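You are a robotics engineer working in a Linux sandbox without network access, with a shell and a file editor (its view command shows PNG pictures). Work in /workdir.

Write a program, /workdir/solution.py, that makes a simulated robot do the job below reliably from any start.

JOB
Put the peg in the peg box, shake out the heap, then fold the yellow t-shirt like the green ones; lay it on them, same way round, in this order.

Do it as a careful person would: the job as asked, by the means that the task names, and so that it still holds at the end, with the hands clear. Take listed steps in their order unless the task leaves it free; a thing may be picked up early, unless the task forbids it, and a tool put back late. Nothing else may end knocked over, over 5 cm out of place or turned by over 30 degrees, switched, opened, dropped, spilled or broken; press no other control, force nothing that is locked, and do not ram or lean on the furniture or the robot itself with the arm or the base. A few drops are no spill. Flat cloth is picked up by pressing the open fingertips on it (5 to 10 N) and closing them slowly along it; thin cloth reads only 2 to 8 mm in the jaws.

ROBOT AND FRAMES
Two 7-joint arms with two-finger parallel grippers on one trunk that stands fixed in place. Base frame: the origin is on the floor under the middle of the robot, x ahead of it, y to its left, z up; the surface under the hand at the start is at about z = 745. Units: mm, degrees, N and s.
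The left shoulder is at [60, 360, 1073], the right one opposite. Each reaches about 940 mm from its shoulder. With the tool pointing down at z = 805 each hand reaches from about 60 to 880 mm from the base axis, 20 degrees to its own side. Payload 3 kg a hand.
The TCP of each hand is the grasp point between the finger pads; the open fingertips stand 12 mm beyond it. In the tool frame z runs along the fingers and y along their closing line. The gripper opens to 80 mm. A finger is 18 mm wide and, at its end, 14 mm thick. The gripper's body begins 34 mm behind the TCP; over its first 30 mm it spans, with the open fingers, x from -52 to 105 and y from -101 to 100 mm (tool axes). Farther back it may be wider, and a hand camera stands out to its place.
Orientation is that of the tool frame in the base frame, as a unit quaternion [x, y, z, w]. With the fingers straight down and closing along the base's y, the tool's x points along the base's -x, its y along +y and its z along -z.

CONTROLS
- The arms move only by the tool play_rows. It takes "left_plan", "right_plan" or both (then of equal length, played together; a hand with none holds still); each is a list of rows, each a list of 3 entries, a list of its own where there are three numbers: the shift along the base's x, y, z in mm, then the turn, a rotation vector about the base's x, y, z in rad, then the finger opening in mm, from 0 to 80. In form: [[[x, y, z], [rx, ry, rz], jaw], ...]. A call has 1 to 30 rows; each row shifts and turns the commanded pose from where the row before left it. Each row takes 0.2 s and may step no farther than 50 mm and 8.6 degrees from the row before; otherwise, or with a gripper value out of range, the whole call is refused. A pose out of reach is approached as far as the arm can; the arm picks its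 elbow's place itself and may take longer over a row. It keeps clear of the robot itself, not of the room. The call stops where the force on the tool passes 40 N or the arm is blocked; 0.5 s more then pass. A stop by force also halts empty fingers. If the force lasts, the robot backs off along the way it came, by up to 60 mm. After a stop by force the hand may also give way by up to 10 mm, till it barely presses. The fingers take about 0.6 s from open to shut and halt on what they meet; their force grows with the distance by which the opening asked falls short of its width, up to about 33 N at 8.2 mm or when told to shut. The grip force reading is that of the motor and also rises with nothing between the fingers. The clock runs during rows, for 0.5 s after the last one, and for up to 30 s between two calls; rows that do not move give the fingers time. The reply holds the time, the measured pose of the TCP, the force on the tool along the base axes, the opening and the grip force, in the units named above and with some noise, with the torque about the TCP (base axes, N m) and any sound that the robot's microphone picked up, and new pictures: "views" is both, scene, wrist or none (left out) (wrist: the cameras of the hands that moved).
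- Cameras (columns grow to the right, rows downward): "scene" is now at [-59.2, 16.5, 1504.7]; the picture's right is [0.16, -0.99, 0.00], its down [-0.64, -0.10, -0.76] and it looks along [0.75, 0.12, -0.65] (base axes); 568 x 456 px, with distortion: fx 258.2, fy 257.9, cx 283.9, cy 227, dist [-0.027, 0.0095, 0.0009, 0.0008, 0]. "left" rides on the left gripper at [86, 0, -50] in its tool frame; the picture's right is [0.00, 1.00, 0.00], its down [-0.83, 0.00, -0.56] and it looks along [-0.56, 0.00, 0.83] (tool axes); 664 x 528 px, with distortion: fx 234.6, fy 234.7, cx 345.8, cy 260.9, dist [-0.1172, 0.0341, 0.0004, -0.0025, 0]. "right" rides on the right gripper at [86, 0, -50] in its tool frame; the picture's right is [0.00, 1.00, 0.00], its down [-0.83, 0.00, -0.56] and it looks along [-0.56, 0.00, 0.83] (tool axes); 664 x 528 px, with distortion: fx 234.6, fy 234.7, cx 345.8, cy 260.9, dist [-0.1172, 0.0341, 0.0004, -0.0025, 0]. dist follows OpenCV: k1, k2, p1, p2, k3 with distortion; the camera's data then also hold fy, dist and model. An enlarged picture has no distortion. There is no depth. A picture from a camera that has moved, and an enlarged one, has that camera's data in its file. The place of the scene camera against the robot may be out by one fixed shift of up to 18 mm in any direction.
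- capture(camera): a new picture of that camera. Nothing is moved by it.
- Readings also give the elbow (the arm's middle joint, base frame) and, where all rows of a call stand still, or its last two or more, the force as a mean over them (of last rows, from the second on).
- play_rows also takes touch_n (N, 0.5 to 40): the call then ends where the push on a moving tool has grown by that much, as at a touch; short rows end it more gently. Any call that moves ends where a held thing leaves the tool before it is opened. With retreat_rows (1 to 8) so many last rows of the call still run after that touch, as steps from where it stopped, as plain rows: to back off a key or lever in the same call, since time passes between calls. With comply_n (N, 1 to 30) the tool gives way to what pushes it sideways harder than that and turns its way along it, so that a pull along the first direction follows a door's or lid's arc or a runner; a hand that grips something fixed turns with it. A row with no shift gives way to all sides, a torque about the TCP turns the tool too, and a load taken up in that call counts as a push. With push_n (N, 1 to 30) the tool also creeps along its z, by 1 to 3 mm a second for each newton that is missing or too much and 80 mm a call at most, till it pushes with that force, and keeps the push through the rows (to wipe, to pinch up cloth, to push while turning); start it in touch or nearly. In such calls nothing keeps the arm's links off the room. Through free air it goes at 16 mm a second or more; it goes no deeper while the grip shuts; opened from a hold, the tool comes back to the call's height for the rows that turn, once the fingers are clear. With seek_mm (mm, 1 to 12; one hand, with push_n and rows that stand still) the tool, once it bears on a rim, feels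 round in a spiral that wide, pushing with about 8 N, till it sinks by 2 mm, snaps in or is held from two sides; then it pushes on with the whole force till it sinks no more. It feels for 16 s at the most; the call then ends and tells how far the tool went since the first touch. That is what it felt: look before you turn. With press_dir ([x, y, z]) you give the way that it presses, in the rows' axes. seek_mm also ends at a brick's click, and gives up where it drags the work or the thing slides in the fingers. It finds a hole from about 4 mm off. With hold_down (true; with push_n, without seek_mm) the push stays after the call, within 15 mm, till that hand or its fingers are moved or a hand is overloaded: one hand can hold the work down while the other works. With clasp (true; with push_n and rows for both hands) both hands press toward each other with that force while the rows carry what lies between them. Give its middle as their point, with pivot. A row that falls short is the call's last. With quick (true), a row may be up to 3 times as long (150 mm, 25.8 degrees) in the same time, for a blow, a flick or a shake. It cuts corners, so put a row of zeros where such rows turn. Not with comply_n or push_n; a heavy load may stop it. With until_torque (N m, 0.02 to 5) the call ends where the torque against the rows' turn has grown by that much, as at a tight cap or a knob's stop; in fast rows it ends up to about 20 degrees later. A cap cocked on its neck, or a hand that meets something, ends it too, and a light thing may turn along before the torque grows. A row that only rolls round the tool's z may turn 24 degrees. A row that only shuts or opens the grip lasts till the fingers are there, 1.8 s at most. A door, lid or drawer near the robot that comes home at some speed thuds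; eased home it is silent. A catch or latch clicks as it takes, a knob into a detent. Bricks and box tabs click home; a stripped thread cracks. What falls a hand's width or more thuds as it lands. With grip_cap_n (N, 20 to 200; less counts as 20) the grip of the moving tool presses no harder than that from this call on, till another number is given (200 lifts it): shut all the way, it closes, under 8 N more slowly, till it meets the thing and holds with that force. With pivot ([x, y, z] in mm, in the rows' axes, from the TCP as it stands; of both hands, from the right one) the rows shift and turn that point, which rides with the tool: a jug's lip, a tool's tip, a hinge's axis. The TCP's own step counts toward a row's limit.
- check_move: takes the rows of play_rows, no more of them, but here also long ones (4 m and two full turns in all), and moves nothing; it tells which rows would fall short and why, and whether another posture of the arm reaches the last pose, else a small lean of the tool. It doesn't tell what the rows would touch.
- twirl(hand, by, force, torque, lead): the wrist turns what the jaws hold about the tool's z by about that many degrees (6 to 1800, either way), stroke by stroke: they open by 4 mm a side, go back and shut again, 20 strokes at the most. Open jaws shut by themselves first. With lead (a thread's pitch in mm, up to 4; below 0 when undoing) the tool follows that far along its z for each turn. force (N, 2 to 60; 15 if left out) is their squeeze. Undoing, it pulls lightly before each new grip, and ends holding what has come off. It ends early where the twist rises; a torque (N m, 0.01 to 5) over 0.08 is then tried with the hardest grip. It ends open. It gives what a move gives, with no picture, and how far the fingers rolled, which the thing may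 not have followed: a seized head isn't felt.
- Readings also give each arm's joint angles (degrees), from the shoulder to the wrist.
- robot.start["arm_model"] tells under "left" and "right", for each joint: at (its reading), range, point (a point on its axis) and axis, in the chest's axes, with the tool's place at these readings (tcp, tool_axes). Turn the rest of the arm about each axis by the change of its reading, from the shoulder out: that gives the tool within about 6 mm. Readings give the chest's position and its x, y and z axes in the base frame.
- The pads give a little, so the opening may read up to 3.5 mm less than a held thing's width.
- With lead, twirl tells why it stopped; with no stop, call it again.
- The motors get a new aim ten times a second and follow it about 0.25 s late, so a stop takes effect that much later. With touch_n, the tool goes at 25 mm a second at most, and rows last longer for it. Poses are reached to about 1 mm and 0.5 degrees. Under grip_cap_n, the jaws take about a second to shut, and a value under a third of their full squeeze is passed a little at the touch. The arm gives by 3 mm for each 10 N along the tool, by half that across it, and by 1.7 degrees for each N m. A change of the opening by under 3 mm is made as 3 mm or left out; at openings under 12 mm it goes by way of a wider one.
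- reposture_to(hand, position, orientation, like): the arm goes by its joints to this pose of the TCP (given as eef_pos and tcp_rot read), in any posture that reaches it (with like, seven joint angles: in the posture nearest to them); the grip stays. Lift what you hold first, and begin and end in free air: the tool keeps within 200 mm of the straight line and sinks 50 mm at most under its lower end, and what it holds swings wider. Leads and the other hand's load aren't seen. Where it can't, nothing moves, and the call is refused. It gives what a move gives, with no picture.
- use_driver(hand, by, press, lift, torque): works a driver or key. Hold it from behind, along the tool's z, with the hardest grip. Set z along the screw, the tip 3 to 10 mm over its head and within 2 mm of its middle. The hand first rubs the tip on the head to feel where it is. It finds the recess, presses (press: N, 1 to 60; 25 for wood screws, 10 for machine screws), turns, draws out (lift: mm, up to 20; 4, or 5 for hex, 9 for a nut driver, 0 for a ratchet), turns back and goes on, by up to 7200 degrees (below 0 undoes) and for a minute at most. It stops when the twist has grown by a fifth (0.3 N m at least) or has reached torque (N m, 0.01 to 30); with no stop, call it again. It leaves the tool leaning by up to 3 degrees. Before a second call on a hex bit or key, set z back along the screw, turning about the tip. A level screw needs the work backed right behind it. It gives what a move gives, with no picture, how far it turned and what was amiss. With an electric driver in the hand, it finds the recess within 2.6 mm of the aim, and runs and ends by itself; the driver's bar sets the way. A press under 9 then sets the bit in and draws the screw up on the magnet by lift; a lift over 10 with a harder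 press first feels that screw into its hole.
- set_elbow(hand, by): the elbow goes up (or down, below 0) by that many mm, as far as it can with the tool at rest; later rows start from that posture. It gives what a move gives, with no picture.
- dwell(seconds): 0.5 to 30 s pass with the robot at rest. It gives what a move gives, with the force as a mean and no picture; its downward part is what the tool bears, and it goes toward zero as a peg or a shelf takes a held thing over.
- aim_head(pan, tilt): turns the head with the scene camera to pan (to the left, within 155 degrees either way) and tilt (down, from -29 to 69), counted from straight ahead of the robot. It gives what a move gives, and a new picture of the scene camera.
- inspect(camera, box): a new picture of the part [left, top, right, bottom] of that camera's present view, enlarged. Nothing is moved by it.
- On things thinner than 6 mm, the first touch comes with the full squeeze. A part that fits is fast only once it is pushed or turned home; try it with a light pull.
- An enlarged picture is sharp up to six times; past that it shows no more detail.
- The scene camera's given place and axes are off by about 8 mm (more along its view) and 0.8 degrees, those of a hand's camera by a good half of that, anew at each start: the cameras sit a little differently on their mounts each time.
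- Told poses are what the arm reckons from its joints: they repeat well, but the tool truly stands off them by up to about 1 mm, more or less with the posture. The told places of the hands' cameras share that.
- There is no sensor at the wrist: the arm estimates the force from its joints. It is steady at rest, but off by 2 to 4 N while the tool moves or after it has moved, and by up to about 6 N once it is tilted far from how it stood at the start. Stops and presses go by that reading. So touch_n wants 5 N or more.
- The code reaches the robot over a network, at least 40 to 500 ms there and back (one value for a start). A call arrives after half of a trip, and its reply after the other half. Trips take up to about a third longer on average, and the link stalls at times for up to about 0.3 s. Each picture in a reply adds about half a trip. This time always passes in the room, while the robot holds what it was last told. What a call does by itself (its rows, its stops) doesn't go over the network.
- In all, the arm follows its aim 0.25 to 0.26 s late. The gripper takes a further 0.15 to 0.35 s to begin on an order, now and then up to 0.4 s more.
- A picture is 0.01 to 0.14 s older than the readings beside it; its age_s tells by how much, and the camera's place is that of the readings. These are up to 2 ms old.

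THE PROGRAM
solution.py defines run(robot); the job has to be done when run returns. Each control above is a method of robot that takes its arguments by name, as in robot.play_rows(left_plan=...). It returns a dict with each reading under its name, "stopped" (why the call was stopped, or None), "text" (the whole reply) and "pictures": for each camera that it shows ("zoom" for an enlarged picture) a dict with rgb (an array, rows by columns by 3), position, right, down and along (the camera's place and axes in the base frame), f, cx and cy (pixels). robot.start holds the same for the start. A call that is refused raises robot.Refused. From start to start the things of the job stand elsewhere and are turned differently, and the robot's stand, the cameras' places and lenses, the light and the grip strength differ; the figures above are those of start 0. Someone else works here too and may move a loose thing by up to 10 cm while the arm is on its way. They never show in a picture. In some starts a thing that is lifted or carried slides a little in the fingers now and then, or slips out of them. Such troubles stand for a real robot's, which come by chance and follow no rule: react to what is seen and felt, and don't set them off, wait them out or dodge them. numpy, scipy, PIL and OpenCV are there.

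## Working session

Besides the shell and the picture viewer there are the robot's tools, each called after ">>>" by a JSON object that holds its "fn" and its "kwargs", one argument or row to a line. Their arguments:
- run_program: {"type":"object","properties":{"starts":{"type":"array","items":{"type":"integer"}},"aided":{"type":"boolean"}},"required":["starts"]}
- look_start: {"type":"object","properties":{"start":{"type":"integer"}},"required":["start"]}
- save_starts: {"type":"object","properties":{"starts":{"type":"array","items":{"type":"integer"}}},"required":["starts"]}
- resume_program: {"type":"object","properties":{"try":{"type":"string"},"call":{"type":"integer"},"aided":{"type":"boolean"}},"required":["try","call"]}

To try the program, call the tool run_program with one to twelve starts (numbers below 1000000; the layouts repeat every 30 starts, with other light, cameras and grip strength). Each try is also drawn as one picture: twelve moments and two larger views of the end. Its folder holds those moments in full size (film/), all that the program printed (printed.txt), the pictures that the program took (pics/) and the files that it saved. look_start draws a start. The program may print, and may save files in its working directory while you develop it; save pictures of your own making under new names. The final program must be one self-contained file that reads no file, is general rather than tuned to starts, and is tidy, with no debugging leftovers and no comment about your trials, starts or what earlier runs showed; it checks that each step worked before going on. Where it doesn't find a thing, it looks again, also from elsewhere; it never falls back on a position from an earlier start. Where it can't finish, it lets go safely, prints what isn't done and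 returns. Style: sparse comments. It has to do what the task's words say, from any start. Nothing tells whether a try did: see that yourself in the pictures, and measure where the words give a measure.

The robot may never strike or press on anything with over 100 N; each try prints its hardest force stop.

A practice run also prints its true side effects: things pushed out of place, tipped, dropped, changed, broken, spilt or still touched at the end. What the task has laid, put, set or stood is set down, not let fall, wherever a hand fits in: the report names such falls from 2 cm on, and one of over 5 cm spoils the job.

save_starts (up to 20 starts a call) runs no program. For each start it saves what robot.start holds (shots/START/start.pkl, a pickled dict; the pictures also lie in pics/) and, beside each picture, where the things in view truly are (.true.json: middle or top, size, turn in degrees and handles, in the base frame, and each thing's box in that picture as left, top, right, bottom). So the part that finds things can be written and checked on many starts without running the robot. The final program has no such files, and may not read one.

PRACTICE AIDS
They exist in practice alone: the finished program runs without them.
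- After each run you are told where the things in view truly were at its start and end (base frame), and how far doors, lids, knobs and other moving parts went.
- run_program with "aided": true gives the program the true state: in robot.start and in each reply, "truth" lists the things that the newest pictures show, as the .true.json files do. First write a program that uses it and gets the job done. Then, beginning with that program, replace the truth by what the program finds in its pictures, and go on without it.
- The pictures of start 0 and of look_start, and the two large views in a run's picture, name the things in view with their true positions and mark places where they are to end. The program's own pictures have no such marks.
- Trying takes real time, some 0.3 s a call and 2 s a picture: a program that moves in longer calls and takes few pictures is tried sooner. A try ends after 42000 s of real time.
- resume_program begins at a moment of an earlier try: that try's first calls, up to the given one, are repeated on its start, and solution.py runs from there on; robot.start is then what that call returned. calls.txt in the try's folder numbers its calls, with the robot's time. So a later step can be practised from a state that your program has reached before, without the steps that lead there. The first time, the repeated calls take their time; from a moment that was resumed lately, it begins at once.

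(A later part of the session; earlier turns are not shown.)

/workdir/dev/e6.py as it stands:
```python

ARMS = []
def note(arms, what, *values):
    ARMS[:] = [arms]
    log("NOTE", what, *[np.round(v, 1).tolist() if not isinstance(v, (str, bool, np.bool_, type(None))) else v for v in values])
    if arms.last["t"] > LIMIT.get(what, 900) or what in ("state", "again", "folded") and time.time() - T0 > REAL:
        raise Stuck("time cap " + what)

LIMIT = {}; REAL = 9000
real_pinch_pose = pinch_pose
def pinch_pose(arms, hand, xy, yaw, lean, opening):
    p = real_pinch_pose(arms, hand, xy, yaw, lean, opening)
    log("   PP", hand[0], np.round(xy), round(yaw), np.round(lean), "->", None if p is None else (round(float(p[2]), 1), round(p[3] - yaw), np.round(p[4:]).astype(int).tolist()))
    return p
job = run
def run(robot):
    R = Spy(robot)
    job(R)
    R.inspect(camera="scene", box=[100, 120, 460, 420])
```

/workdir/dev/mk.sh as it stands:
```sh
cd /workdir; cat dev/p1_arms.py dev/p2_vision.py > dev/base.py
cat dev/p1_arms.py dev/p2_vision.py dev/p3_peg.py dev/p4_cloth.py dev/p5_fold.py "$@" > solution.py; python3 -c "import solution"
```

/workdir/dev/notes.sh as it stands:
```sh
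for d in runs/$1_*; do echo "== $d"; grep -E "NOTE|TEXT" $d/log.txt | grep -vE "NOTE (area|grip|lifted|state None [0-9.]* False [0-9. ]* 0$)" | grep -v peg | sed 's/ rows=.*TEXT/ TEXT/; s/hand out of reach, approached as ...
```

```bash
cd /workdir; sh dev/mk.sh dev/dbg.py dev/e6.py dev/e7.py; python3 -m pyflakes solution.py 2>&1 | head; cat dev/mock.py | head -70; cat dev/fake.py
```

```text
python3.13: No module named pyflakes
"""Smoke test: static pictures, ideal arms."""
import sys, pickle, json, importlib.util, numpy as np, copy
from scipy.spatial.transform import Rotation as Rot
class Refused(Exception): pass
class Mock:
    Refused=Refused
    def __init__(s,k,M):
        s.M=M; s.start=pickle.load(open(f'/workdir/shots/{k}/start.pkl','rb')); T={}
        for c in ['scene','left','right']:
            for t in json.load(open(f'/workdir/shots/{k}/pics/000_{c}.true.json'))['things']: T.setdefault(t['name'],t)
        s.start['truth']=list(T.values()); s.s=dict(s.start); s.s['pictures']=dict(s.s['pictures'],zoom=s.s['pictures']['scene']); s.s['text']=''
    def play_rows(s,quick=False,views=None,**kw):
        for h in('left','right'):
            P=kw.get(h+'_plan')
            if P is None: continue
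            assert 1<=len(P)<=30; json.dumps(P)
            p=np.array(s.s[h+'_eef_pos']); q=Rot.from_quat(s.s[h+'_tcp_rot'])
            for d,w,j in P:
                assert np.linalg.norm(d)<=(150 if quick else 50) and np.degrees(np.linalg.norm(w))<=(25.8 if quick else 8.6) and 0<=j<=80,(d,w,j)
                assert not(quick and 'push_n' in kw)
                p=p+d; q=Rot.from_rotvec(w)*q
                z=q.apply([0,0,1]); e=p-207*z-s.M.SHOULDER[h]; st=np.linalg.norm(e-88*s.M.unit(e-(e@z)*z))
                if not 215<st<712: s.M.log('   REACH',h,p,round(st))
            s.s[h+'_eef_pos']=p.round(1).tolist(); s.s[h+'_tcp_rot']=q.as_quat().tolist(); s.s[h+'_opening']=max(j,4); n=len(P)
        s.s['pictures']=dict(s.s['pictures'])
        for h in('left','right'):
            q=Rot.from_quat(s.s[h+'_tcp_rot'])
            s.s['pictures'][h]=dict(s.s['pictures'][h],position=s.s[h+'_eef_pos']+q.apply([86,0,-50]),right=q.apply([0,1,0]),down=q.apply([-.828,0,-.561]),along=q.apply([-.561,0,.828]))
        s.s['t']=round(s.s['t']+n*.2+.8,1)
        return dict(s.s)
    def capture(s,**k): return dict(s.s)
    inspect=aim_head=reposture_to=capture
if __name__=='__main__':
    spec=importlib.util.spec_from_file_location('sol','/workdir/solution.py'); M=importlib.util.module_from_spec(spec); spec.loader.exec_module(M)
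    for k in sys.argv[1:]:
        m=Mock(int(k),M); M.run(m); print('END',k,m.s['t'])

class Fake:
    """Paints a scripted paper shirt into the wrist pictures, to exercise the motions."""
    def __init__(s, robot, stage):
        s.r = robot; s.start = robot.start; s.Refused = robot.Refused; s.stage = stage
        s.g = truth(robot.start, "folded green t-shirt")
        p = find_pile(dict(robot.start["pictures"]["scene"], tint=(.2, .37)))
        s.g = Frame(s.g[0]["centre"][:2], s.g[0]["yaw"] + 90) if s.g else Frame(p.centre, heading(p.axis))
        s.corner = table_corner(dict(robot.start["pictures"]["scene"], tint=(.2, .37)))
        G = np.mgrid[-260:260:2., -430:4:2.].reshape(2, -1).T; a = np.abs(G[:, 0])
        s.flat = G[(G[:, 1] < top_edge(a)) & (G[:, 1] > -423) & ((a < 158) | (G[:, 1] > -170) & (G[:, 1] + 97 > (a - 250) * 1.6))]
        c = np.array(truth(robot.start, "yellow t-shirt")[0]["centre"][:2])
        s.P = c + (G + [0, 200])[np.linalg.norm(G + [0, 200], axis=1) < 90]
        s.jaw = dict.fromkeys(HANDS, 80); s.grab = {}; s.drop = {}; s.far = 0
    def strip(s, a, way, n):
        f = Frame(a, heading(way)); G = np.mgrid[-50:50:2., 0:n:2.].reshape(2, -1).T; G = G[np.abs(G[:, 0]) < n - G[:, 1]]
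        s.P = f.at(G[:, 0], G[:, 1])
    def place(s, P, a, b):
        l, r = s.drop["left"], s.drop["right"]
        u, v = Frame((a + b) / 2, heading(a - b)).local(P)
        s.P = Frame((l + r) / 2, heading(l - r)).at(u, v)
    def fold(s, P, o, n):
        d = (P - o) @ n
        return P - 2 * np.outer(np.maximum(d, 0), n)
    def released(s):
        if s.stage == 0: s.strip(s.drop["right"], (0, 1), 300)
        elif s.stage == 1:
            a, b = np.array([-150., -415]), np.array([208., -150])
            n = unit(a - b); s.place(s.fold(s.flat, a, np.array([-n[1], n[0]])), b, a)
        elif s.stage == 2:
            u = HALF; s.place(s.flat, np.array([u, top_edge(u) - 10]), np.array([-u, top_edge(u) - 10]))
        elif s.stage < 5:
            h = "right"; n = np.array({3: (0, 1), 4: (0, -1)}[s.stage], float)
            pull = max(0, max((p - s.grab[h]) @ n for p in s.path[h]) + 17); pull *= pull > 18
            s.P = s.fold(s.P + pull * n, (s.grab[h] + pull * n + s.drop[h]) / 2 - (12 - 7 * (pull > 0)) * n, n)
        elif s.stage == 5:
            s.P = s.fold(s.P, np.array([s.P[:, 0].max() - 212, 0]), np.array([-1., 0]))
        else:
            s.P = s.g.at(*Frame(Rect(s.P, 2).centre, 0).local(s.P))
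        s.stage += 1
    def paint(s, pic):
        im = np.zeros_like(pic["rgb"]); im[:] = (60, 70, 55)
        def poly(P, z, col):
            P = np.concatenate([np.linspace(a, b, 30) for a, b in zip(P, np.roll(P, -1, 0))])
            cv2.fillPoly(im, [project(pic, np.c_[P, np.full(len(P), z)]).clip(-3000, 3000).astype(np.int32)], col)
        H, W = im.shape[:2]; K = np.array([[pic["f"], 0, pic["cx"]], [0, pic["fy"], pic["cy"]], [0, 0, 1]])
        if not hasattr(s, "rays"):
            s.rays = cv2.undistortPoints(np.mgrid[:H, :W][::-1].reshape(2, -1).T.astype(float)[:, None], K, np.array(pic["dist"]))[:, 0]
        d = np.outer(s.rays[:, 0], pic["right"]) + np.outer(s.rays[:, 1], pic["down"]) + pic["along"]
        on = lambda z: (np.array(pic["position"]) + d * ((z - pic["position"][2]) / np.minimum(d[:, 2:], -1e-3)))[:, :2]
        px = im.reshape(-1, 3); w = on(745) - s.corner
        px[(w > 0).all(1) & (w < (800, 1200)).all(1)] = (190, 152, 103)
        u, v = s.g.local(on(775)); px[(abs(u) < 90) & (abs(v) < 108)] = (60, 120, 70); px[(abs(u) < 30) & (abs(v + 50) < 20)] = (210, 210, 200)
        m = np.zeros((700, 1000), np.uint8); ij = ((s.P + (0, 1000)) / 2).round().astype(int).clip(0, (699, 999)); m[ij[:, 0], ij[:, 1]] = 1
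        m = ndi.binary_closing(m, np.ones((3, 3))); ij = ((on(749) + (0, 1000)) / 2).round().astype(int).clip(0, (699, 999))
        if s.stage > 6: ij = ((on(797) + (0, 1000)) / 2).round().astype(int).clip(0, (699, 999))
        px[m[ij[:, 0], ij[:, 1]]] = (200, 165, 55)
        if s.stage > 5: px[np.linalg.norm(on(749) - s.P.mean(0), axis=1) < 30] = (210, 210, 200)
        return dict(pic, rgb=px.reshape(im.shape))
    def __getattr__(s, name):
        def call(**kw):
            before = getattr(s, "rep", s.start)
            rep = dict(getattr(s.r, name)(**kw))
            if "left_eef_pos" not in rep or name in ("capture", "inspect"): return rep
            s.rep = rep
            for h in HANDS:
                tip = (rep[h + "_eef_pos"] + Rot.from_quat(rep[h + "_tcp_rot"]).apply([0, 0, 12]))[:2]
                old = (before[h + "_eef_pos"] + Rot.from_quat(before[h + "_tcp_rot"]).apply([0, 0, 12]))[:2]
                if h + "_plan" in kw:
                    j = kw[h + "_plan"][-1][2]
                    if j == 0 and s.jaw[h] > 0: s.grab[h] = tip; s.__dict__.setdefault("path", {})[h] = [tip]
                    elif j == 0: s.path[h] += list(old + np.cumsum([r[0][:2] for r in kw[h + "_plan"]], 0))
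                    opened = j > 0 and s.jaw[h] == 0
                    s.jaw[h] = j
                    if opened:
                        s.drop[h] = old
                        if min(s.jaw.values()) > 0: s.released()
                if s.jaw[h] == 0: rep[h + "_opening"] = 3.0
            if s.stage == 1 and kw.get("views") and s.jaw["left"] == 0: s.strip(np.array(rep["left_eef_pos"][:2]), (90, -560), 470)
            if s.stage == 5 and kw.get("views") and s.jaw["left"] == 0: s.P = s.P + (min(0, rep["left_eef_pos"][0] + 175 - s.P[:, 0].max()), 0)
            rep["pictures"] = {c: s.paint(p) if c in HANDS else p for c, p in rep.get("pictures", {}).items()} if kw.get("views") else {}
            return rep
        if name in ("rep", "rays", "path"): raise AttributeError(name)
        return call

mount_error = lambda *a: np.zeros(3)
def stow_peg(arms, near):
    box = find_box(arms.picture("left")) or find_box(arms.last["pictures"]["scene"])
    arms.look("left", near, 330)
    return box
real_run = run
def run(robot):
    real_run(Fake(robot, 0))
```

```bash
cd /workdir; sh dev/mk.sh dev/dbg.py dev/e6.py dev/e7.py dev/fake.py; cd out; for k in 4; do rm -f log.txt; python3 ../dev/mock.py $k 2>&1 | tail -7; grep "NOTE\|FAULT" log.txt | cut -c1-150 | head -12; done; cd ..; sh dev/mk.sh dev/dbg.py dev/e6.py dev/e7.py
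```

```text
Not done: shake out the heap, fold the t-shirt, lay it on the green ones (the t-shirt won't lie flat).
END 4 190.0
NOTE tune 4 {'fault': 'lay_flat', 'pitch': 10, 'sweep': 22}
NOTE area 240.0 316.0 [590.0, -44.0] [315, -55] [389.0, 460.9] 183.1 219.5
NOTE state None 27864.0 False 6.6 21.2 0
NOTE state tip 105356.0 False 0.7 12.7 0
#23 +3 t=57.6 [do_job/flatten/lay_flat]  quick=True rows=14 | l [698. 103.] 1158.7 o=3.0 F=[0. 0. 0.] q=[9, -26, 4, 139, 2, 67, 12] | r [ 698. -213.] 
NOTE state shoulders 99772.0 False 0.6 0.8 0
NOTE flat [637.8, -54.1] -180.0 1.3 [246.7, 247.7]
NOTE state shoulders 81824.0 False 0.8 1.4 0
NOTE flat [637.2, -393.7] -180.4 1.2 [171.3, 136.7]
NOTE state shoulders 96076.0 False 0.7 0.3 1
NOTE flat [637.4, -390.3] -181.0 1.1 [168.8, 139.2]
NOTE state shoulders 96076.0 False 0.7 0.3 2
```

```bash
cd /workdir; sh dev/mk.sh dev/dbg.py dev/e6.py dev/e7.py; ls -d runs/* | tail -2
```

```text
runs/026_start233
runs/027_start0
```

>>> {"fn": "run_program", "kwargs": {
  "starts": [240,241,243,244,245,247,249,250,260,264,267,268],
  "aided": true
}}

```text
start 240: the program ran to its end; ended at 506 s after 124 calls; force stops 0; side effects: none; picture: runs/028_start240/film.png
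truly, at the start (base frame, mm): peg middle [657.0, 488.0, 763.0], turned 9.0 degrees; peg pot top [685.0, 367.0, 759.0], turned -90.0 degrees; yellow t-shirt middle [844.0, -253.0, 777.0], its own corners (two of the hem, then the upper outer ends) [[767.0, -232.0, 746.0], [839.0, -247.0, 746.0], [859.0, -362.0, 746.0], [817.0, -162.0, 746.0]], the middle of its top edge [916.0, -301.0, 750.0], 20% lying open; folded green t-shirt middle [444.0, 469.0, 776.0], turned -80.0 degrees; folded green t-shirt middle [455.0, 481.0, 755.0], turned -82.0 degrees; peg box middle [685.0, 367.0, 777.0], turned -90.0 degrees; small board middle [685.0, 415.0, 750.0], turned -90.0 degrees
truly, at the end (base frame, mm): peg middle [685.0, 366.0, 767.0], turned -48.0 degrees; peg pot top [685.0, 367.0, 759.0], turned -90.0 degrees; yellow t-shirt middle [625.0, -54.0, 750.0], its own corners (two of the hem, then the upper outer ends) [[417.0, 97.0, 747.0], [428.0, -218.0, 754.0], [723.0, -296.0, 751.0], [728.0, 194.0, 756.0]], the middle of its top edge [633.0, -46.0, 753.0], 74% lying open; folded green t-shirt middle [444.0, 469.0, 776.0], turned -80.0 degrees; folded green t-shirt middle [455.0, 481.0, 755.0], turned -82.0 degrees; peg box middle [685.0, 367.0, 777.0], turned -90.0 degrees; small board middle [685.0, 415.0, 750.0], turned -90.0 degrees
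Not done: fold the t-shirt, lay it on the green ones (time cap state).

start 241: the program ran to its end; ended at 497 s after 138 calls; force stops 2, the hardest at 42 N; side effects: none; picture: runs/028_start241/film.png
truly, at the start (base frame, mm): peg middle [644.0, 435.0, 763.0], turned 93.0 degrees; peg pot top [685.0, 317.0, 759.0], turned -90.0 degrees; yellow t-shirt middle [773.0, -251.0, 777.0], its own corners (two of the hem, then the upper outer ends) [[698.0, -276.0, 746.0], [766.0, -249.0, 746.0], [847.0, -333.0, 746.0], [700.0, -191.0, 746.0]], the middle of its top edge [860.0, -250.0, 750.0], 20% lying open; peg box middle [685.0, 317.0, 777.0], turned -90.0 degrees; folded green t-shirt middle [448.0, 397.0, 776.0], turned -97.0 degrees; small board middle [685.0, 365.0, 750.0], turned -90.0 degrees; folded green t-shirt middle [458.0, 394.0, 755.0], turned -100.0 degrees
truly, at the end (base frame, mm): peg middle [684.0, 318.0, 767.0], turned 133.0 degrees; peg pot top [685.0, 317.0, 759.0], turned -90.0 degrees; yellow t-shirt middle [657.0, -73.0, 756.0], its own corners (two of the hem, then the upper outer ends) [[605.0, -267.0, 747.0], [672.0, -299.0, 753.0], [471.0, -27.0, 759.0], [652.0, 80.0, 749.0]], the middle of its top edge [711.0, 59.0, 783.0], 46% lying open; folded green t-shirt middle [448.0, 397.0, 776.0], turned -97.0 degrees; folded green t-shirt middle [458.0, 394.0, 755.0], turned -100.0 degrees; peg box middle [685.0, 317.0, 777.0], turned -90.0 degrees; small board middle [685.0, 365.0, 750.0], turned -90.0 degrees; red-checked towel middle [820.0, 586.0, 771.0], its own corners [[805.0, 566.0, 746.0], [922.0, 549.0, 752.0], [796.0, 543.0, 794.0], [688.0, 554.0, 754.0]], 16% lying open
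Not done: fold the t-shirt, lay it on the green ones (time cap state).

start 243: the program ran to its end; ended at 532 s after 146 calls; force stops 0; side effects: none; picture: runs/028_start243/film.png
truly, at the start (base frame, mm): peg middle [659.0, 342.0, 763.0], turned -34.0 degrees; peg pot top [685.0, 217.0, 759.0], turned -90.0 degrees; yellow t-shirt middle [810.0, -370.0, 777.0], its own corners (two of the hem, then the upper outer ends) [[732.0, -384.0, 746.0], [803.0, -367.0, 746.0], [871.0, -463.0, 746.0], [747.0, -300.0, 746.0]], the middle of its top edge [896.0, -383.0, 750.0], 21% lying open; peg box middle [685.0, 217.0, 777.0], turned -90.0 degrees; small board middle [685.0, 265.0, 750.0], turned -90.0 degrees; folded green t-shirt middle [436.0, 304.0, 776.0], turned -97.0 degrees; folded green t-shirt middle [446.0, 301.0, 755.0], turned -99.0 degrees; red-checked towel middle [820.0, 486.0, 771.0], its own corners [[805.0, 466.0, 746.0], [922.0, 449.0, 752.0], [796.0, 443.0, 794.0], [688.0, 454.0, 754.0]], 16% lying open
truly, at the end (base frame, mm): peg middle [687.0, 215.0, 767.0], turned -50.0 degrees; peg pot top [685.0, 217.0, 759.0], turned -90.0 degrees; yellow t-shirt middle [692.0, -126.0, 762.0], its own corners (two of the hem, then the upper outer ends) [[742.0, 25.0, 757.0], [675.0, 42.0, 748.0], [698.0, 13.0, 771.0], [644.0, -301.0, 749.0]], the middle of its top edge [673.0, -242.0, 767.0], 29% lying open; folded green t-shirt middle [436.0, 304.0, 776.0], turned -97.0 degrees; folded green t-shirt middle [446.0, 301.0, 755.0], turned -99.0 degrees; small board middle [685.0, 265.0, 750.0], turned -90.0 degrees; peg box middle [685.0, 217.0, 777.0], turned -90.0 degrees; red-checked towel middle [820.0, 486.0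, 771.0], its own corners [[805.0, 466.0, 746.0], [922.0, 449.0, 752.0], [796.0, 443.0, 794.0], [688.0, 454.0, 754.0]], 16% lying open
Not done: fold the t-shirt, lay it on the green ones (time cap state).

start 244: the program ran to its end; ended at 488 s after 135 calls; force stops 0; side effects: none; picture: runs/028_start244/film.png
truly, at the start (base frame, mm): peg middle [615.0, 491.0, 763.0], turned -174.0 degrees; peg pot top [684.0, 405.0, 759.0], turned -18.0 degrees; yellow t-shirt middle [798.0, -275.0, 777.0], its own corners (two of the hem, then the upper outer ends) [[719.0, -278.0, 746.0], [792.0, -272.0, 746.0], [845.0, -376.0, 746.0], [746.0, -197.0, 746.0]], the middle of its top edge [882.0, -301.0, 750.0], 20% lying open; folded green t-shirt middle [389.0, 461.0, 776.0], turned -88.0 degrees; folded green t-shirt middle [399.0, 466.0, 755.0], turned -91.0 degrees; small board middle [635.0, 415.0, 750.0], turned -90.0 degrees; peg box middle [684.0, 405.0, 777.0], turned -18.0 degrees
truly, at the end (base frame, mm): peg middle [685.0, 404.0, 767.0], turned -156.0 degrees; peg pot top [684.0, 405.0, 759.0], turned -18.0 degrees; yellow t-shirt middle [592.0, -24.0, 751.0], its own corners (two of the hem, then the upper outer ends) [[430.0, -241.0, 756.0], [741.0, -237.0, 747.0], [637.0, 85.0, 755.0], [391.0, 106.0, 748.0]], the middle of its top edge [636.0, 157.0, 747.0], 84% lying open; folded green t-shirt middle [389.0, 461.0, 776.0], turned -88.0 degrees; small board middle [635.0, 415.0, 750.0], turned -90.0 degrees; peg box middle [684.0, 405.0, 777.0], turned -18.0 degrees; folded green t-shirt middle [399.0, 466.0, 755.0], turned -91.0 degrees; red-checked towel middle [770.0, 636.0, 771.0], its own corners [[755.0, 616.0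, 746.0], [872.0, 599.0, 752.0], [746.0, 593.0, 794.0], [638.0, 604.0, 754.0]], 16% lying open
Not done: shake out the heap, fold the t-shirt, lay it on the green ones (time cap state).

start 245: the program ran to its end; ended at 344 s after 89 calls; force stops 0; side effects: none; picture: runs/028_start245/film.png
truly, at the start (base frame, mm): peg middle [684.0, 222.0, 763.0], turned 166.0 degrees; peg pot top [685.0, 117.0, 759.0], turned -90.0 degrees; yellow t-shirt middle [802.0, -498.0, 777.0], its own corners (two of the hem, then the upper outer ends) [[726.0, -520.0, 746.0], [795.0, -496.0, 746.0], [872.0, -584.0, 746.0], [732.0, -435.0, 746.0]], the middle of its top edge [889.0, -502.0, 750.0], 21% lying open; folded green t-shirt middle [442.0, 209.0, 776.0], turned -86.0 degrees; folded green t-shirt middle [454.0, 216.0, 755.0], turned -88.0 degrees; peg box middle [685.0, 117.0, 777.0], turned -90.0 degrees; small board middle [685.0, 165.0, 750.0], turned -90.0 degrees
truly, at the end (base frame, mm): peg middle [684.0, 115.0, 767.0], turned 133.0 degrees; peg pot top [685.0, 117.0, 759.0], turned -90.0 degrees; yellow t-shirt middle [413.0, 213.0, 799.0], its own corners (two of the hem, then the upper outer ends) [[486.0, 242.0, 801.0], [506.0, 172.0, 797.0], [453.0, 159.0, 796.0], [400.0, 210.0, 806.0]], the middle of its top edge [519.0, 241.0, 794.0], 27% lying open; folded green t-shirt middle [442.0, 209.0, 776.0], turned -86.0 degrees; folded green t-shirt middle [454.0, 216.0, 755.0], turned -88.0 degrees; peg box middle [685.0, 117.0, 777.0], turned -90.0 degrees; small board middle [685.0, 165.0, 750.0], turned -90.0 degrees

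start 247: the program ran to its end; ended at 515 s after 149 calls; force stops 1, the hardest at 40 N; side effects: none; picture: runs/028_start247/film.png
truly, at the start (base frame, mm): peg middle [600.0, 425.0, 763.0], turned 110.0 degrees; peg pot top [680.0, 298.0, 759.0], turned 172.0 degrees; yellow t-shirt middle [771.0, -351.0, 777.0], its own corners (two of the hem, then the upper outer ends) [[693.0, -365.0, 746.0], [764.0, -348.0, 746.0], [831.0, -444.0, 746.0], [708.0, -281.0, 746.0]], the middle of its top edge [857.0, -364.0, 750.0], 21% lying open; peg box middle [680.0, 298.0, 777.0], turned 172.0 degrees; small board middle [635.0, 315.0, 750.0], turned -90.0 degrees; folded green t-shirt middle [370.0, 338.0, 776.0], turned -90.0 degrees; folded green t-shirt middle [380.0, 340.0, 755.0], turned -93.0 degrees
truly, at the end (base frame, mm): peg middle [677.0, 302.0, 767.0], turned 128.0 degrees; peg pot top [680.0, 298.0, 759.0], turned 172.0 degrees; yellow t-shirt middle [656.0, -129.0, 754.0], its own corners (two of the hem, then the upper outer ends) [[566.0, 40.0, 747.0], [693.0, 103.0, 754.0], [539.0, -160.0, 751.0], [572.0, -274.0, 751.0]], the middle of its top edge [716.0, -332.0, 760.0], 52% lying open; folded green t-shirt middle [370.0, 338.0, 776.0], turned -90.0 degrees; small board middle [635.0, 315.0, 750.0], turned -90.0 degrees; folded green t-shirt middle [380.0, 340.0, 755.0], turned -93.0 degrees; peg box middle [680.0, 298.0, 777.0], turned 172.0 degrees; red-checked towel middle [770.0, 536.0, 771.0], its own corners [[755.0, 516.0, 746.0], [872.0, 499.0, 752.0], [746.0, 493.0, 794.0], [638.0, 504.0, 754.0]], 16% lying open
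Not done: fold the t-shirt, lay it on the green ones (time cap state).

start 249: the program ran to its end; ended at 520 s after 142 calls; force stops 0; side effects: none; picture: runs/028_start249/film.png
truly, at the start (base frame, mm): peg middle [650.0, 216.0, 763.0], turned 92.0 degrees; peg pot top [635.0, 67.0, 759.0], turned -90.0 degrees; yellow t-shirt middle [673.0, -548.0, 777.0], its own corners (two of the hem, then the upper outer ends) [[595.0, -563.0, 746.0], [666.0, -546.0, 746.0], [735.0, -640.0, 746.0], [609.0, -479.0, 746.0]], the middle of its top edge [759.0, -560.0, 750.0], 21% lying open; peg box middle [635.0, 67.0, 777.0], turned -90.0 degrees; folded green t-shirt middle [407.0, 144.0, 776.0], turned -92.0 degrees; small board middle [635.0, 115.0, 750.0], turned -90.0 degrees; folded green t-shirt middle [417.0, 145.0, 755.0], turned -95.0 degrees
truly, at the end (base frame, mm): peg middle [637.0, 71.0, 767.0], turned 50.0 degrees; peg pot top [635.0, 67.0, 759.0], turned -90.0 degrees; yellow t-shirt middle [518.0, -177.0, 752.0], its own corners (two of the hem, then the upper outer ends) [[744.0, -156.0, 756.0], [738.0, -221.0, 761.0], [409.0, -184.0, 778.0], [414.0, -222.0, 757.0]], the middle of its top edge [320.0, -169.0, 747.0], 53% lying open; red-checked towel middle [770.0, 336.0, 771.0], its own corners [[755.0, 316.0, 746.0], [873.0, 299.0, 752.0], [746.0, 293.0, 794.0], [638.0, 304.0, 754.0]], 16% lying open; folded green t-shirt middle [406.0, 148.0, 776.0], turned -91.0 degrees; folded green t-shirt middle [417.0, 145.0, 755.0], turned -95.0 degrees; small board middle [635.0, 115.0, 750.0], turned -90.0 degrees; peg box middle [635.0, 67.0, 777.0], turned -90.0 degrees
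Not done: fold the t-shirt, lay it on the green ones (time cap folded).

start 250: the program ran to its end; ended at 291 s after 86 calls; force stops 0; side effects: none; picture: runs/028_start250/film.png
truly, at the start (base frame, mm): peg middle [633.0, 413.0, 763.0], turned -156.0 degrees; peg pot top [667.0, 315.0, 759.0], turned 84.0 degrees; yellow t-shirt middle [723.0, -326.0, 777.0], its own corners (two of the hem, then the upper outer ends) [[652.0, -362.0, 746.0], [715.0, -326.0, 746.0], [808.0, -397.0, 746.0], [642.0, -278.0, 746.0]], the middle of its top edge [809.0, -314.0, 750.0], 21% lying open; peg box middle [667.0, 315.0, 777.0], turned 84.0 degrees; small board middle [661.0, 310.0, 750.0], turned -80.0 degrees; folded green t-shirt middle [412.0, 355.0, 776.0], turned -82.0 degrees; folded green t-shirt middle [423.0, 365.0, 755.0], turned -85.0 degrees
truly, at the end (base frame, mm): peg middle [666.0, 315.0, 767.0], turned 127.0 degrees; peg pot top [667.0, 313.0, 759.0], turned 84.0 degrees; yellow t-shirt middle [408.0, 355.0, 799.0], its own corners (two of the hem, then the upper outer ends) [[481.0, 383.0, 802.0], [491.0, 334.0, 797.0], [453.0, 260.0, 792.0], [373.0, 389.0, 797.0]], the middle of its top edge [502.0, 337.0, 788.0], 29% lying open; folded green t-shirt middle [412.0, 355.0, 776.0], turned -82.0 degrees; folded green t-shirt middle [423.0, 365.0, 755.0], turned -85.0 degrees; peg box middle [667.0, 313.0, 777.0], turned 84.0 degrees; small board middle [662.0, 309.0, 750.0], turned -80.0 degrees

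start 260: the program ran to its end; ended at 533 s after 143 calls; force stops 0; side effects: none; picture: runs/028_start260/film.png
truly, at the start (base frame, mm): peg middle [641.0, 203.0, 763.0], turned 26.0 degrees; peg pot top [644.0, 68.0, 759.0], turned -93.0 degrees; yellow t-shirt middle [771.0, -561.0, 777.0], its own corners (two of the hem, then the upper outer ends) [[692.0, -558.0, 746.0], [765.0, -557.0, 746.0], [811.0, -664.0, 746.0], [724.0, -479.0, 746.0]], the middle of its top edge [852.0, -591.0, 750.0], 21% lying open; peg box middle [644.0, 68.0, 777.0], turned -93.0 degrees; small board middle [647.0, 116.0, 750.0], turned -93.0 degrees; folded green t-shirt middle [405.0, 186.0, 776.0], turned -85.0 degrees; folded green t-shirt middle [417.0, 193.0, 755.0], turned -88.0 degrees
truly, at the end (base frame, mm): peg middle [644.0, 67.0, 767.0], turned -51.0 degrees; peg pot top [644.0, 68.0, 759.0], turned -93.0 degrees; yellow t-shirt middle [531.0, -171.0, 762.0], its own corners (two of the hem, then the upper outer ends) [[525.0, -274.0, 747.0], [624.0, -176.0, 758.0], [537.0, -260.0, 766.0], [513.0, -169.0, 773.0]], the middle of its top edge [653.0, -162.0, 747.0], 28% lying open; folded green t-shirt middle [404.0, 192.0, 776.0], turned -84.0 degrees; folded green t-shirt middle [417.0, 194.0, 755.0], turned -88.0 degrees; red-checked towel middle [770.0, 336.0, 771.0], its own corners [[755.0, 316.0, 746.0], [873.0, 299.0, 752.0], [746.0, 293.0, 794.0], [638.0, 304.0, 754.0]], 16% lying open; small board middle [647.0, 116.0, 750.0], turned -93.0 degrees; peg box middle [644.0, 68.0, 777.0], turned -93.0 degrees
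Not done: fold the t-shirt, lay it on the green ones (time cap again).

start 264: the program ran to its end; ended at 333 s after 88 calls; force stops 0; side effects: none; picture: runs/028_start264/film.png
truly, at the start (base frame, mm): peg middle [585.0, 290.0, 763.0], turned 103.0 degrees; peg pot top [635.0, 167.0, 759.0], turned -90.0 degrees; yellow t-shirt middle [774.0, -469.0, 777.0], its own corners (two of the hem, then the upper outer ends) [[695.0, -461.0, 746.0], [768.0, -464.0, 746.0], [807.0, -574.0, 746.0], [732.0, -384.0, 746.0]], the middle of its top edge [853.0, -505.0, 750.0], 21% lying open; peg box middle [635.0, 167.0, 777.0], turned -90.0 degrees; small board middle [635.0, 215.0, 750.0], turned -90.0 degrees; folded green t-shirt middle [377.0, 277.0, 776.0], turned -89.0 degrees; red-checked towel middle [770.0, 436.0, 771.0], its own corners [[755.0, 416.0, 746.0], [872.0, 399.0, 752.0], [746.0, 393.0, 794.0], [638.0, 404.0, 754.0]], 16% lying open; folded green t-shirt middle [387.0, 281.0, 755.0], turned -92.0 degrees
truly, at the end (base frame, mm): peg middle [633.0, 169.0, 767.0], turned 133.0 degrees; peg pot top [635.0, 167.0, 759.0], turned -90.0 degrees; yellow t-shirt middle [368.0, 302.0, 800.0], its own corners (two of the hem, then the upper outer ends) [[453.0, 346.0, 800.0], [466.0, 284.0, 797.0], [379.0, 257.0, 796.0], [346.0, 387.0, 793.0]], the middle of its top edge [475.0, 288.0, 788.0], 27% lying open; folded green t-shirt middle [373.0, 295.0, 776.0], turned -81.0 degrees; folded green t-shirt middle [390.0, 293.0, 755.0], turned -87.0 degrees; peg box middle [635.0, 167.0, 777.0], turned -90.0 degrees; small board middle [635.0, 215.0, 750.0], turned -90.0 degrees

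start 267: the program ran to its end; ended at 483 s after 134 calls; force stops 0; side effects: none; picture: runs/028_start267/film.png
truly, at the start (base frame, mm): peg middle [696.0, 324.0, 763.0], turned -65.0 degrees; peg pot top [751.0, 168.0, 759.0], turned -87.0 degrees; yellow t-shirt middle [830.0, -441.0, 777.0], its own corners (two of the hem, then the upper outer ends) [[752.0, -457.0, 746.0], [822.0, -439.0, 746.0], [893.0, -532.0, 746.0], [764.0, -373.0, 746.0]], the middle of its top edge [916.0, -452.0, 750.0], 21% lying open; folded green t-shirt middle [509.0, 277.0, 776.0], turned -86.0 degrees; folded green t-shirt middle [521.0, 284.0, 755.0], turned -88.0 degrees; peg box middle [751.0, 168.0, 777.0], turned -87.0 degrees; small board middle [749.0, 216.0, 750.0], turned -87.0 degrees
truly, at the end (base frame, mm): peg middle [755.0, 165.0, 767.0], turned -41.0 degrees; peg pot top [751.0, 168.0, 759.0], turned -87.0 degrees; yellow t-shirt middle [655.0, -162.0, 755.0], its own corners (two of the hem, then the upper outer ends) [[477.0, -282.0, 747.0], [735.0, -398.0, 747.0], [543.0, -171.0, 749.0], [624.0, -12.0, 747.0]], the middle of its top edge [704.0, 7.0, 747.0], 50% lying open; folded green t-shirt middle [509.0, 277.0, 776.0], turned -86.0 degrees; folded green t-shirt middle [521.0, 284.0, 755.0], turned -88.0 degrees; small board middle [749.0, 216.0, 750.0], turned -87.0 degrees; peg box middle [751.0, 168.0, 777.0], turned -87.0 degrees; red-checked towel middle [870.0, 436.0, 771.0], its own corners [[855.0, 416.0, 746.0], [973.0, 399.0, 752.0], [846.0, 393.0, 794.0], [738.0, 404.0, 754.0]], 16% lying open
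Not done: fold the t-shirt, lay it on the green ones (time cap state).

start 268: the program ran to its end; ended at 424 s after 105 calls; force stops 0; side effects: none; picture: runs/028_start268/film.png
truly, at the start (base frame, mm): peg middle [593.0, 356.0, 759.0], turned 93.0 degrees; peg pot top [635.0, 167.0, 759.0], turned -90.0 degrees; yellow t-shirt middle [807.0, -449.0, 777.0], its own corners (two of the hem, then the upper outer ends) [[729.0, -435.0, 746.0], [802.0, -444.0, 746.0], [833.0, -557.0, 746.0], [771.0, -362.0, 746.0]], the middle of its top edge [884.0, -491.0, 750.0], 20% lying open; peg box middle [635.0, 167.0, 777.0], turned -90.0 degrees; small board middle [635.0, 215.0, 750.0], turned -90.0 degrees; folded green t-shirt middle [398.0, 294.0, 776.0], turned -103.0 degrees; folded green t-shirt middle [408.0, 293.0, 755.0], turned -106.0 degrees
truly, at the end (base frame, mm): peg middle [635.0, 168.0, 767.0], turned 134.0 degrees; peg pot top [634.0, 167.0, 759.0], turned -90.0 degrees; yellow t-shirt middle [654.0, -206.0, 752.0], its own corners (two of the hem, then the upper outer ends) [[601.0, -14.0, 747.0], [639.0, 28.0, 749.0], [451.0, -276.0, 751.0], [617.0, -363.0, 751.0]], the middle of its top edge [685.0, -396.0, 747.0], 58% lying open; folded green t-shirt middle [398.0, 294.0, 776.0], turned -104.0 degrees; folded green t-shirt middle [408.0, 293.0, 755.0], turned -106.0 degrees; small board middle [635.0, 215.0, 750.0], turned -90.0 degrees; peg box middle [634.0, 167.0, 777.0], turned -90.0 degrees; red-checked towel middle [770.0, 436.0, 771.0], its own corners [[755.0, 416.0, 746.0], [872.0, 399.0, 752.0], [746.0, 393.0, 794.0], [638.0, 404.0, 754.0]], 16% lying open
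Not done: fold the t-shirt, lay it on the green ones (time cap state).
```

```bash
cd /workdir; sh dev/notes.sh 028 | cut -c1-170 | grep -v "^hem"
```

```text
== runs/028_start240
tune 0 {'fault': 'fold_length' 'pitch': 0 'sweep': 40}
state tip 94316 False 1.2 19.1 0
state shoulders 146268 False 1.4 1.7 0
flat [317.2 -45.7] -182.2 3.6 [227.7 248.7]
folded [1] 0 [321.5 -56] 181.3 4.7 [111 104 100 98 95]
again
state None 113836 False 4.1 9.7 1
state tip 100460 False 0.7 10.9 0
state shoulders 147772 False 0.9 2.2 0
flat [312.9 -52.6] -179.8 4.1 [242.8 248]
folded [1] 0 [314.1 -58.6] 182.8 4.3 [103 97 96 94 94]
folded [1 -1] 0 [319.1 -45.1] 178.8 3.2 [88 88 88 88 88 89 89 87 88 87]
#86 +9600 t=356.3 [do_job/fold/fold_length]  views=wrist TEXT ['FAULT left the tool']
packet [571.6 -50.9] -1.7 175.5 251 32.3 False
again
state tip 62552 False 4.3 10.2 0
state tip 61156 False 7.7 16.8 0
state tip 109884 False 9.1 2.2 0
== runs/028_start241
tune 1 {'fault': 'carry' 'pitch': 10 'sweep': 40}
state tip 107440 True 8.9 1.6 0
state hem 142880 False 3.6 1.2 0
#38 +3004 t=124.1 [do_job/flatten/lay_flat]  quick=True TEXT ['stopped in row 3 (left hand): the held thing left the tool; the commanded pose is now the measured one']
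state shoulders 126136 False 1.5 6 0
flat [387.7 -119.3] -178.5 8.5 [181.3 172.2]
state shoulders 127444 False 1.1 4.8 1
flat [383.7 -135.5] -174.8 7.2 [195 162.2]
#47 +3964 t=162.1 [flatten/lay_flat/pinch_end/pinch]   TEXT ['stopped in row 6 (right hand): the force on the tool passed its limit at 40 N (the readings are from after t
state shoulders 128148 False 1.2 4.3 2
flat [378.6 -126.8] -175.7 6.1 [185.2 169.6]
#51 +4163 t=175.1 [flatten/lay_flat/pinch_end/pinch]   TEXT ['stopped in row 4 (right hand): the force on the tool passed its limit at 42 N (the readings are from after t
state shoulders 128756 False 1.1 3.9 3
state hem 146624 False 1.1 1.9 0
state shoulders 147388 False 1.3 3.4 0
flat [314.9 -60.1] -177.4 4.6 [247.7 227.5]
folded [1] 0 [319.3 -60.4] 184.3 4.7 [88 89 89 88 91]
folded [1 -1] 0 [326.2 -42.3] 179.2 3.9 [83 84 85 86 91 81 81 86 89 90]
packet [621 -49.6] 0.2 176.4 217.6 2.1 True
#92 +8595 t=339.7 [stack/carry/carry/pinch]   TEXT ['stopped in row 5 (left hand): the held thing left the tool; the commanded pose is now the measured one']
#95 +9170 t=353.4 [do_job/stack/carry/carry]   TEXT ['FAULT left the tool']
stacked [482.7 151.8] -63.1 20.1 1.8 115.3 [380.3 -436.4 132.5 -181.1]
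bare 26088
packet [578.9 -92.7] 38.1 -129.4 158.7 136.4 False
again
state tip 58948 False 9 8.7 0
state tip 61980 False 9.1 9.7 0
state tip 66932 False 7.2 12.2 0
== runs/028_start243
tune 3 {'fault': 'fold_side' 'pitch': 0 'sweep': 22}
state tip 93840 False 1.4 18.6 0
state shoulders 146164 False 1.6 1.1 0
flat [316.7 -125.1] -180.3 4.1 [243.4 243.5]
#39 +3918 t=135.9 [do_job/fold/fold_side]   TEXT ['FAULT left the tool']
folded [1] 0 [320.3 -130.5] 182.7 4.8 [160 161 163 157 152]
again
state None 137792 False 1.4 1.1 1
state None 138052 False 1.1 1.2 2
state shoulders 137888 False 1.5 1.1 0
flat [310.2 -121] -181.9 3.7 [151.5 244.9]
state shoulders 138196 False 1.6 2 0
flat [311.7 -115.3] -183.3 3.9 [155.1 244.2]
state hem 139648 False 1.1 1.4 0
state shoulders 140880 False 1.3 1.4 0
flat [314.3 -124.1] -179.3 3.2 [176.7 246.2]
folded [1] 0 [315 -116.9] 181.8 5.1 [100 100 101 98 91]
folded [1 -1] 0 [319.6 -107.2] 178.7 5.6 [89 91 94 93 87 92 90 92 90 90]
packet [575.7 -116.9] 0.2 178 218.8 3.6 True
#101 +10584 t=397.9 [do_job/stack/carry/carry]   TEXT ['right : row 13 (row 13: the arm would meet the other arm; short by 20 mm and 0 degrees)']
stacked [366.1 124] 4.9 182.4 113.1 8 [376.2 -362.3 75.1 -172]
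bare 25992
packet [522.5 -118.6] -1.6 183 123.2 9.1 False
again
state None 45504 False 5.1 11.6 1
state None 45476 False 5.1 11.6 2
state None 45360 False 5.3 11.7 3
state heap 29444 False 7.3 32.8 0
state tip 43544 False 10.2 9.4 0
== runs/028_start244
tune 4 {'fault': 'lay_flat' 'pitch': 10 'sweep': 22}
state tip 95376 False 1.7 19.1 0
#35 +3259 t=123.2 [do_job/flatten/lay_flat]  quick=True TEXT ['FAULT left the tool']
state shoulders 25620 False 17.1 46 0
state tip 53820 False 7.8 16.3 0
state tip 62816 False 6.1 10.7 0
state tip 62960 False 6.1 10.7 1
state tip 63892 False 11.5 7.7 0
#79 +8872 t=300.9 [do_job/flatten/draw_out/trail]  quick=True TEXT ['stopped in row 9 (left hand): the held thing left the tool; the commanded pose is now the measured on
state tip 33128 False 6.2 33.2 0
state tip 63496 False 7.7 15.1 0
state tip 79772 False 6.5 12.5 0
state tips 95968 False 6.3 9.7 0
state tips 95720 False 6.2 9.7 1
state tip 74020 False 7 14.7 0
state tips 125180 True 3.7 2.8 0
== runs/028_start245
tune 5 {'fault': 'carry' 'pitch': 0 'sweep': 40}
state tip 80860 False 1.7 15.9 0
state shoulders 130620 False 1.4 2.6 0
flat [300.5 -271.5] -166 11.7 [266.4 215.3]
state shoulders 130196 False 1.4 2.4 0
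flat [292.3 -267.7] -166.5 11.2 [263.4 215.9]
state hem 144348 False 0.9 3.4 0
state shoulders 147284 False 1.2 2.9 0
flat [315.2 -221.1] -179.2 4.4 [232.8 242.6]
folded [1] 77 [315.7 -132.3] 180.7 4.6 [95 92 93 92 90]
folded [1 -1] 0 [320.9 -124.3] 177.1 3.6 [88 88 92 91 92 91 89 89 93 96]
packet [566.3 -142.5] -2.4 181.5 223.4 2.8 True
#83 +9388 t=335.6 [do_job/stack/carry/carry]   TEXT ['FAULT left the tool']
stacked [-3.9 -16.4] -2 190.2 220 1.3 [3.6 11 -15.1 19.8]
bare 976
== runs/028_start247
tune 7 {'fault': 'carry' 'pitch': 10 'sweep': 40}
state tip 93084 False 2.2 17.8 0
state shoulders 144140 False 1.5 1.1 0
flat [317.5 -75] -180.1 3.3 [228.5 242.4]
folded [1] 0 [322.3 -75.9] 182.1 5.2 [91 90 89 90 86]
folded [1 -1] 0 [325.9 -75.5] 180 4.5 [87 88 88 90 88 89 89 87 89 89]
packet [609 -78.7] 1.2 176.3 219.6 4 True
#65 +6253 t=220.4 [do_job/stack/carry/carry]   TEXT ['FAULT left the tool']
stacked [337.2 206.5] 22.7 174.2 135.8 14.5 [347 -329 169 -223]
bare 25980
packet [581.5 -29.6] 10.7 146.1 163.8 20 False
again
state tip 62800 True 5.5 14.9 0
state tip 76408 False 5.4 15.5 0
state tips 53128 False 6.2 12.3 0
state tip 42316 False 7.5 22.1 0
state tip 50640 False 8.8 17.1 0
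#122 +10969 t=432.6 [do_job/flatten/draw_out/pinch]   TEXT ['stopped in row 2 (left hand): the force on the tool passed its limit at 40 N (the readings are from after the
state tip 50584 False 8.8 17.3 1
state tip 65320 False 6.1 13.8 0
state tip 73172 False 7.1 14.5 0
== runs/028_start249
tune 9 {'fault': 'fold_length' 'pitch': 0 'sweep': 22}
state tip 78496 False 2.2 16.5 0
state shoulders 129780 False 1.5 2.5 0
flat [304 -331.2] -163 12.8 [267.5 202.8]
state shoulders 126932 False 1.6 2.7 0
flat [290.5 -329.9] -164.2 15.9 [262.1 204.6]
state hem 143488 False 1 4.7 0
state shoulders 146764 False 1.2 3.4 0
flat [318.6 -263.1] -180.4 4.5 [223.6 245.7]
folded [1] 88.1 [321.9 -181.4] 181.9 4.6 [111 103 100 97 92]
again
state None 114648 False 3.9 10 1
state tip 80452 False 4.6 12.9 0
state tips 116484 True 6.3 9.2 0
state tip 98816 True 2.3 12.1 0
state shoulders 146144 True 1.2 2.3 0
state tip 89848 False 1.3 16.3 0
state shoulders 148380 False 1.2 3.4 0
flat [318.3 -262.8] -180.6 4.3 [243 243.3]
folded [1] 87.8 [317.7 -168.1] 179.4 3.5 [94 93 95 98 97]
folded [1 -1] 0 [320.3 -165.4] 177.4 4.9 [89 88 91 93 94 88 87 90 92 95]
== runs/028_start250
tune 10 {'fault': 'lift_shoulders' 'pitch': 10 'sweep': 22}
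state tip 112948 True 9.2 2.5 0
state hem 139944 False 3 1.7 0
state shoulders 141012 False 4.4 2.9 0
flat [322.5 -67.2] -178.1 5.4 [198.6 246.6]
folded [1] 0 [324.4 -64.1] 184 5.1 [100 99 100 97 91]
folded [1 -1] 0 [329.1 -52.5] 180.5 5.2 [93 93 92 91 88 90 90 89 92 90]
#66 +6113 t=227.4 [do_job/fold/fold_length/lift_shoulders]   TEXT ['FAULT left the tool']
folded [1 -1] 0 [290.5 -38.6] 180.5 4.6 [90 91 93 94 87 89 90 90 91 90]
packet [598.6 -20.1] 1.6 191 212.6 7.6 True
stacked [-3.2 9.6] -1.3 199.5 225.5 4.4 [10.4 15.7 11.4 -4.3]
bare 0
== runs/028_start260
tune 20 {'fault': 'fold_side' 'pitch': 0 'sweep': 40}
state tip 98792 False 1.9 18.6 0
state shoulders 143920 False 1.7 1.8 0
flat [314 -266.1] -180.5 2.1 [234.8 244.5]
folded [1] 91.1 [315.5 -168] 180.1 2.3 [101 97 98 97 97]
#51 +4858 t=182.1 [do_job/fold/fold_side]   TEXT ['FAULT left the tool']
#52 +4912 t=183.3 [do_job/fold/fold_side/put_down]   TEXT ['left : row 3 (row 3: the arm would meet the other arm; short by 6 mm and 2 degrees)']
folded [1 -1] 0 [316.4 -183.9] 177 5.1 [115 114 116 117 116 105 130 126 120 107]
again
state tip 78952 False 4.1 8.5 0
state tip 78956 False 4.1 8.5 1
state tip 78720 False 4.5 9.3 2
state tips 56820 False 3.3 13.9 0
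state tip 97052 False 8.6 1.6 0
state hem 135640 False 4.7 2 0
state shoulders 146876 False 2.3 2.1 0
flat [322.4 -269.2] -178 4 [241.1 243]
folded [1] 94.2 [320 -168.4] 182.7 4.1 [99 95 95 95 95]
folded [1 -1] 0 [322.4 -161.1] 180.5 4.6 [89 88 87 89 88 86 87 88 88 87]
packet [538.1 -156.3] -1.2 176.3 203.8 12.9 True
stacked [5.3 20.4] 2.8 181.6 227.3 10.8 [17.3 -4.4 27.7 -12.2]
bare 0
packet [550.2 -159.4] -1.9 197.2 215 15.4 True
again
== runs/028_start264
tune 24 {'fault': 'offset' 'pitch': 10 'sweep': 40}
state tip 105660 True 9 1.7 0
state hem 138012 False 3 1.6 0
state shoulders 142384 False 1.1 1.9 0
flat [319.5 -168.2] -179 3.5 [199.3 241.9]
folded [1] 30.8 [313.6 -128.3] 180.5 4.3 [99 100 102 101 100]
folded [1 -1] 0 [317 -123.9] 178.5 5.2 [91 91 93 94 92 92 92 92 93 91]
packet [563.3 -131.7] -1.7 187.6 215.6 0.5 True
stacked [31.5 11.5] 2.6 184.8 212.7 4.3 [42 -28 12 -12]
bare 3152
packet [591.2 -124.3] -2 186.7 214.5 3.6 True
stacked [-7.5 7.5] 0.4 190.6 212.1 4.4 [-2.4 13.6 2.2 -12]
bare 0
== runs/028_start267
tune 27 {'fault': 'fold_length' 'pitch': 0 'sweep': 22}
state tip 103348 True 8.8 1.2 0
state hem 144240 False 2.2 2.3 0
state shoulders 140560 False 1.2 2.3 0
flat [359.9 -160.9] -181.5 2.3 [190 247.8]
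folded [1] 42 [361.3 -120.1] 179.6 3.1 [105 105 103 100 97]
folded [1 -1] 0 [365.6 -109.9] 176.6 4 [95 94 94 93 92 95 94 94 92 91]
#61 +6363 t=213.5 [do_job/fold/fold_length]   TEXT ['FAULT left the tool']
packet [564.6 -117.6] -2.6 187.9 202.8 12.8 True
stacked [10.9 -32.6] 48.4 156.5 319.6 65.3 [85.5 3 -10.9 71.8]
bare 1248
again
state tip 97104 False 0.9 13 0
state shoulders 144184 False 1.5 1.4 0
flat [361.8 -164.2] -178.9 2.6 [240.2 245.4]
folded [1] 46.7 [358.7 -105] 181.1 2.5 [83 84 86 86 88]
folded [1 -1] 0 [362.9 -108.9] 178.9 3.5 [85 87 90 90 90 88 88 89 89 89]
packet [591.3 -110.1] -3.5 177.6 231.1 6.1 True
stacked [-9.7 21.3] 39.9 190.2 220.9 98.8 [71.5 2.2 1.2 49.9]
bare 452
again
state None 43780 True 7.3 16.3 0
state tip 72528 True 7.9 10.8 0
== runs/028_start268
tune 28 {'fault': 'pile' 'pitch': 10 'sweep': 22}
state tip 99220 False 1.8 18.5 0
state shoulders 143280 False 1.9 1.3 0
flat [315.9 -168.7] -180.9 3.1 [232.6 241]
folded [1] 29.5 [320 -141] 180.5 3 [98 98 97 96 98]
folded [1 -1] 0 [323.2 -136.9] 178.7 3.6 [90 89 89 87 85 89 89 88 88 86]
packet [564.8 -146.6] -0.7 176.9 221.2 2.2 True
#68 +7686 t=262 [do_job/stack/carry/pinch]   TEXT ['stopped in row 3 (left hand): the held thing left the tool; the commanded pose is now the measured one']
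stacked [-9.6 8.1] 0 187.9 174.1 22.9 [10.4 26.9 -13.1 -6.3]
bare 1336
again
state tip 33636 False 6.1 30.8 0
state tip 55332 False 7.3 12.6 0
state tip 85628 True 4.4 14.4 0
```

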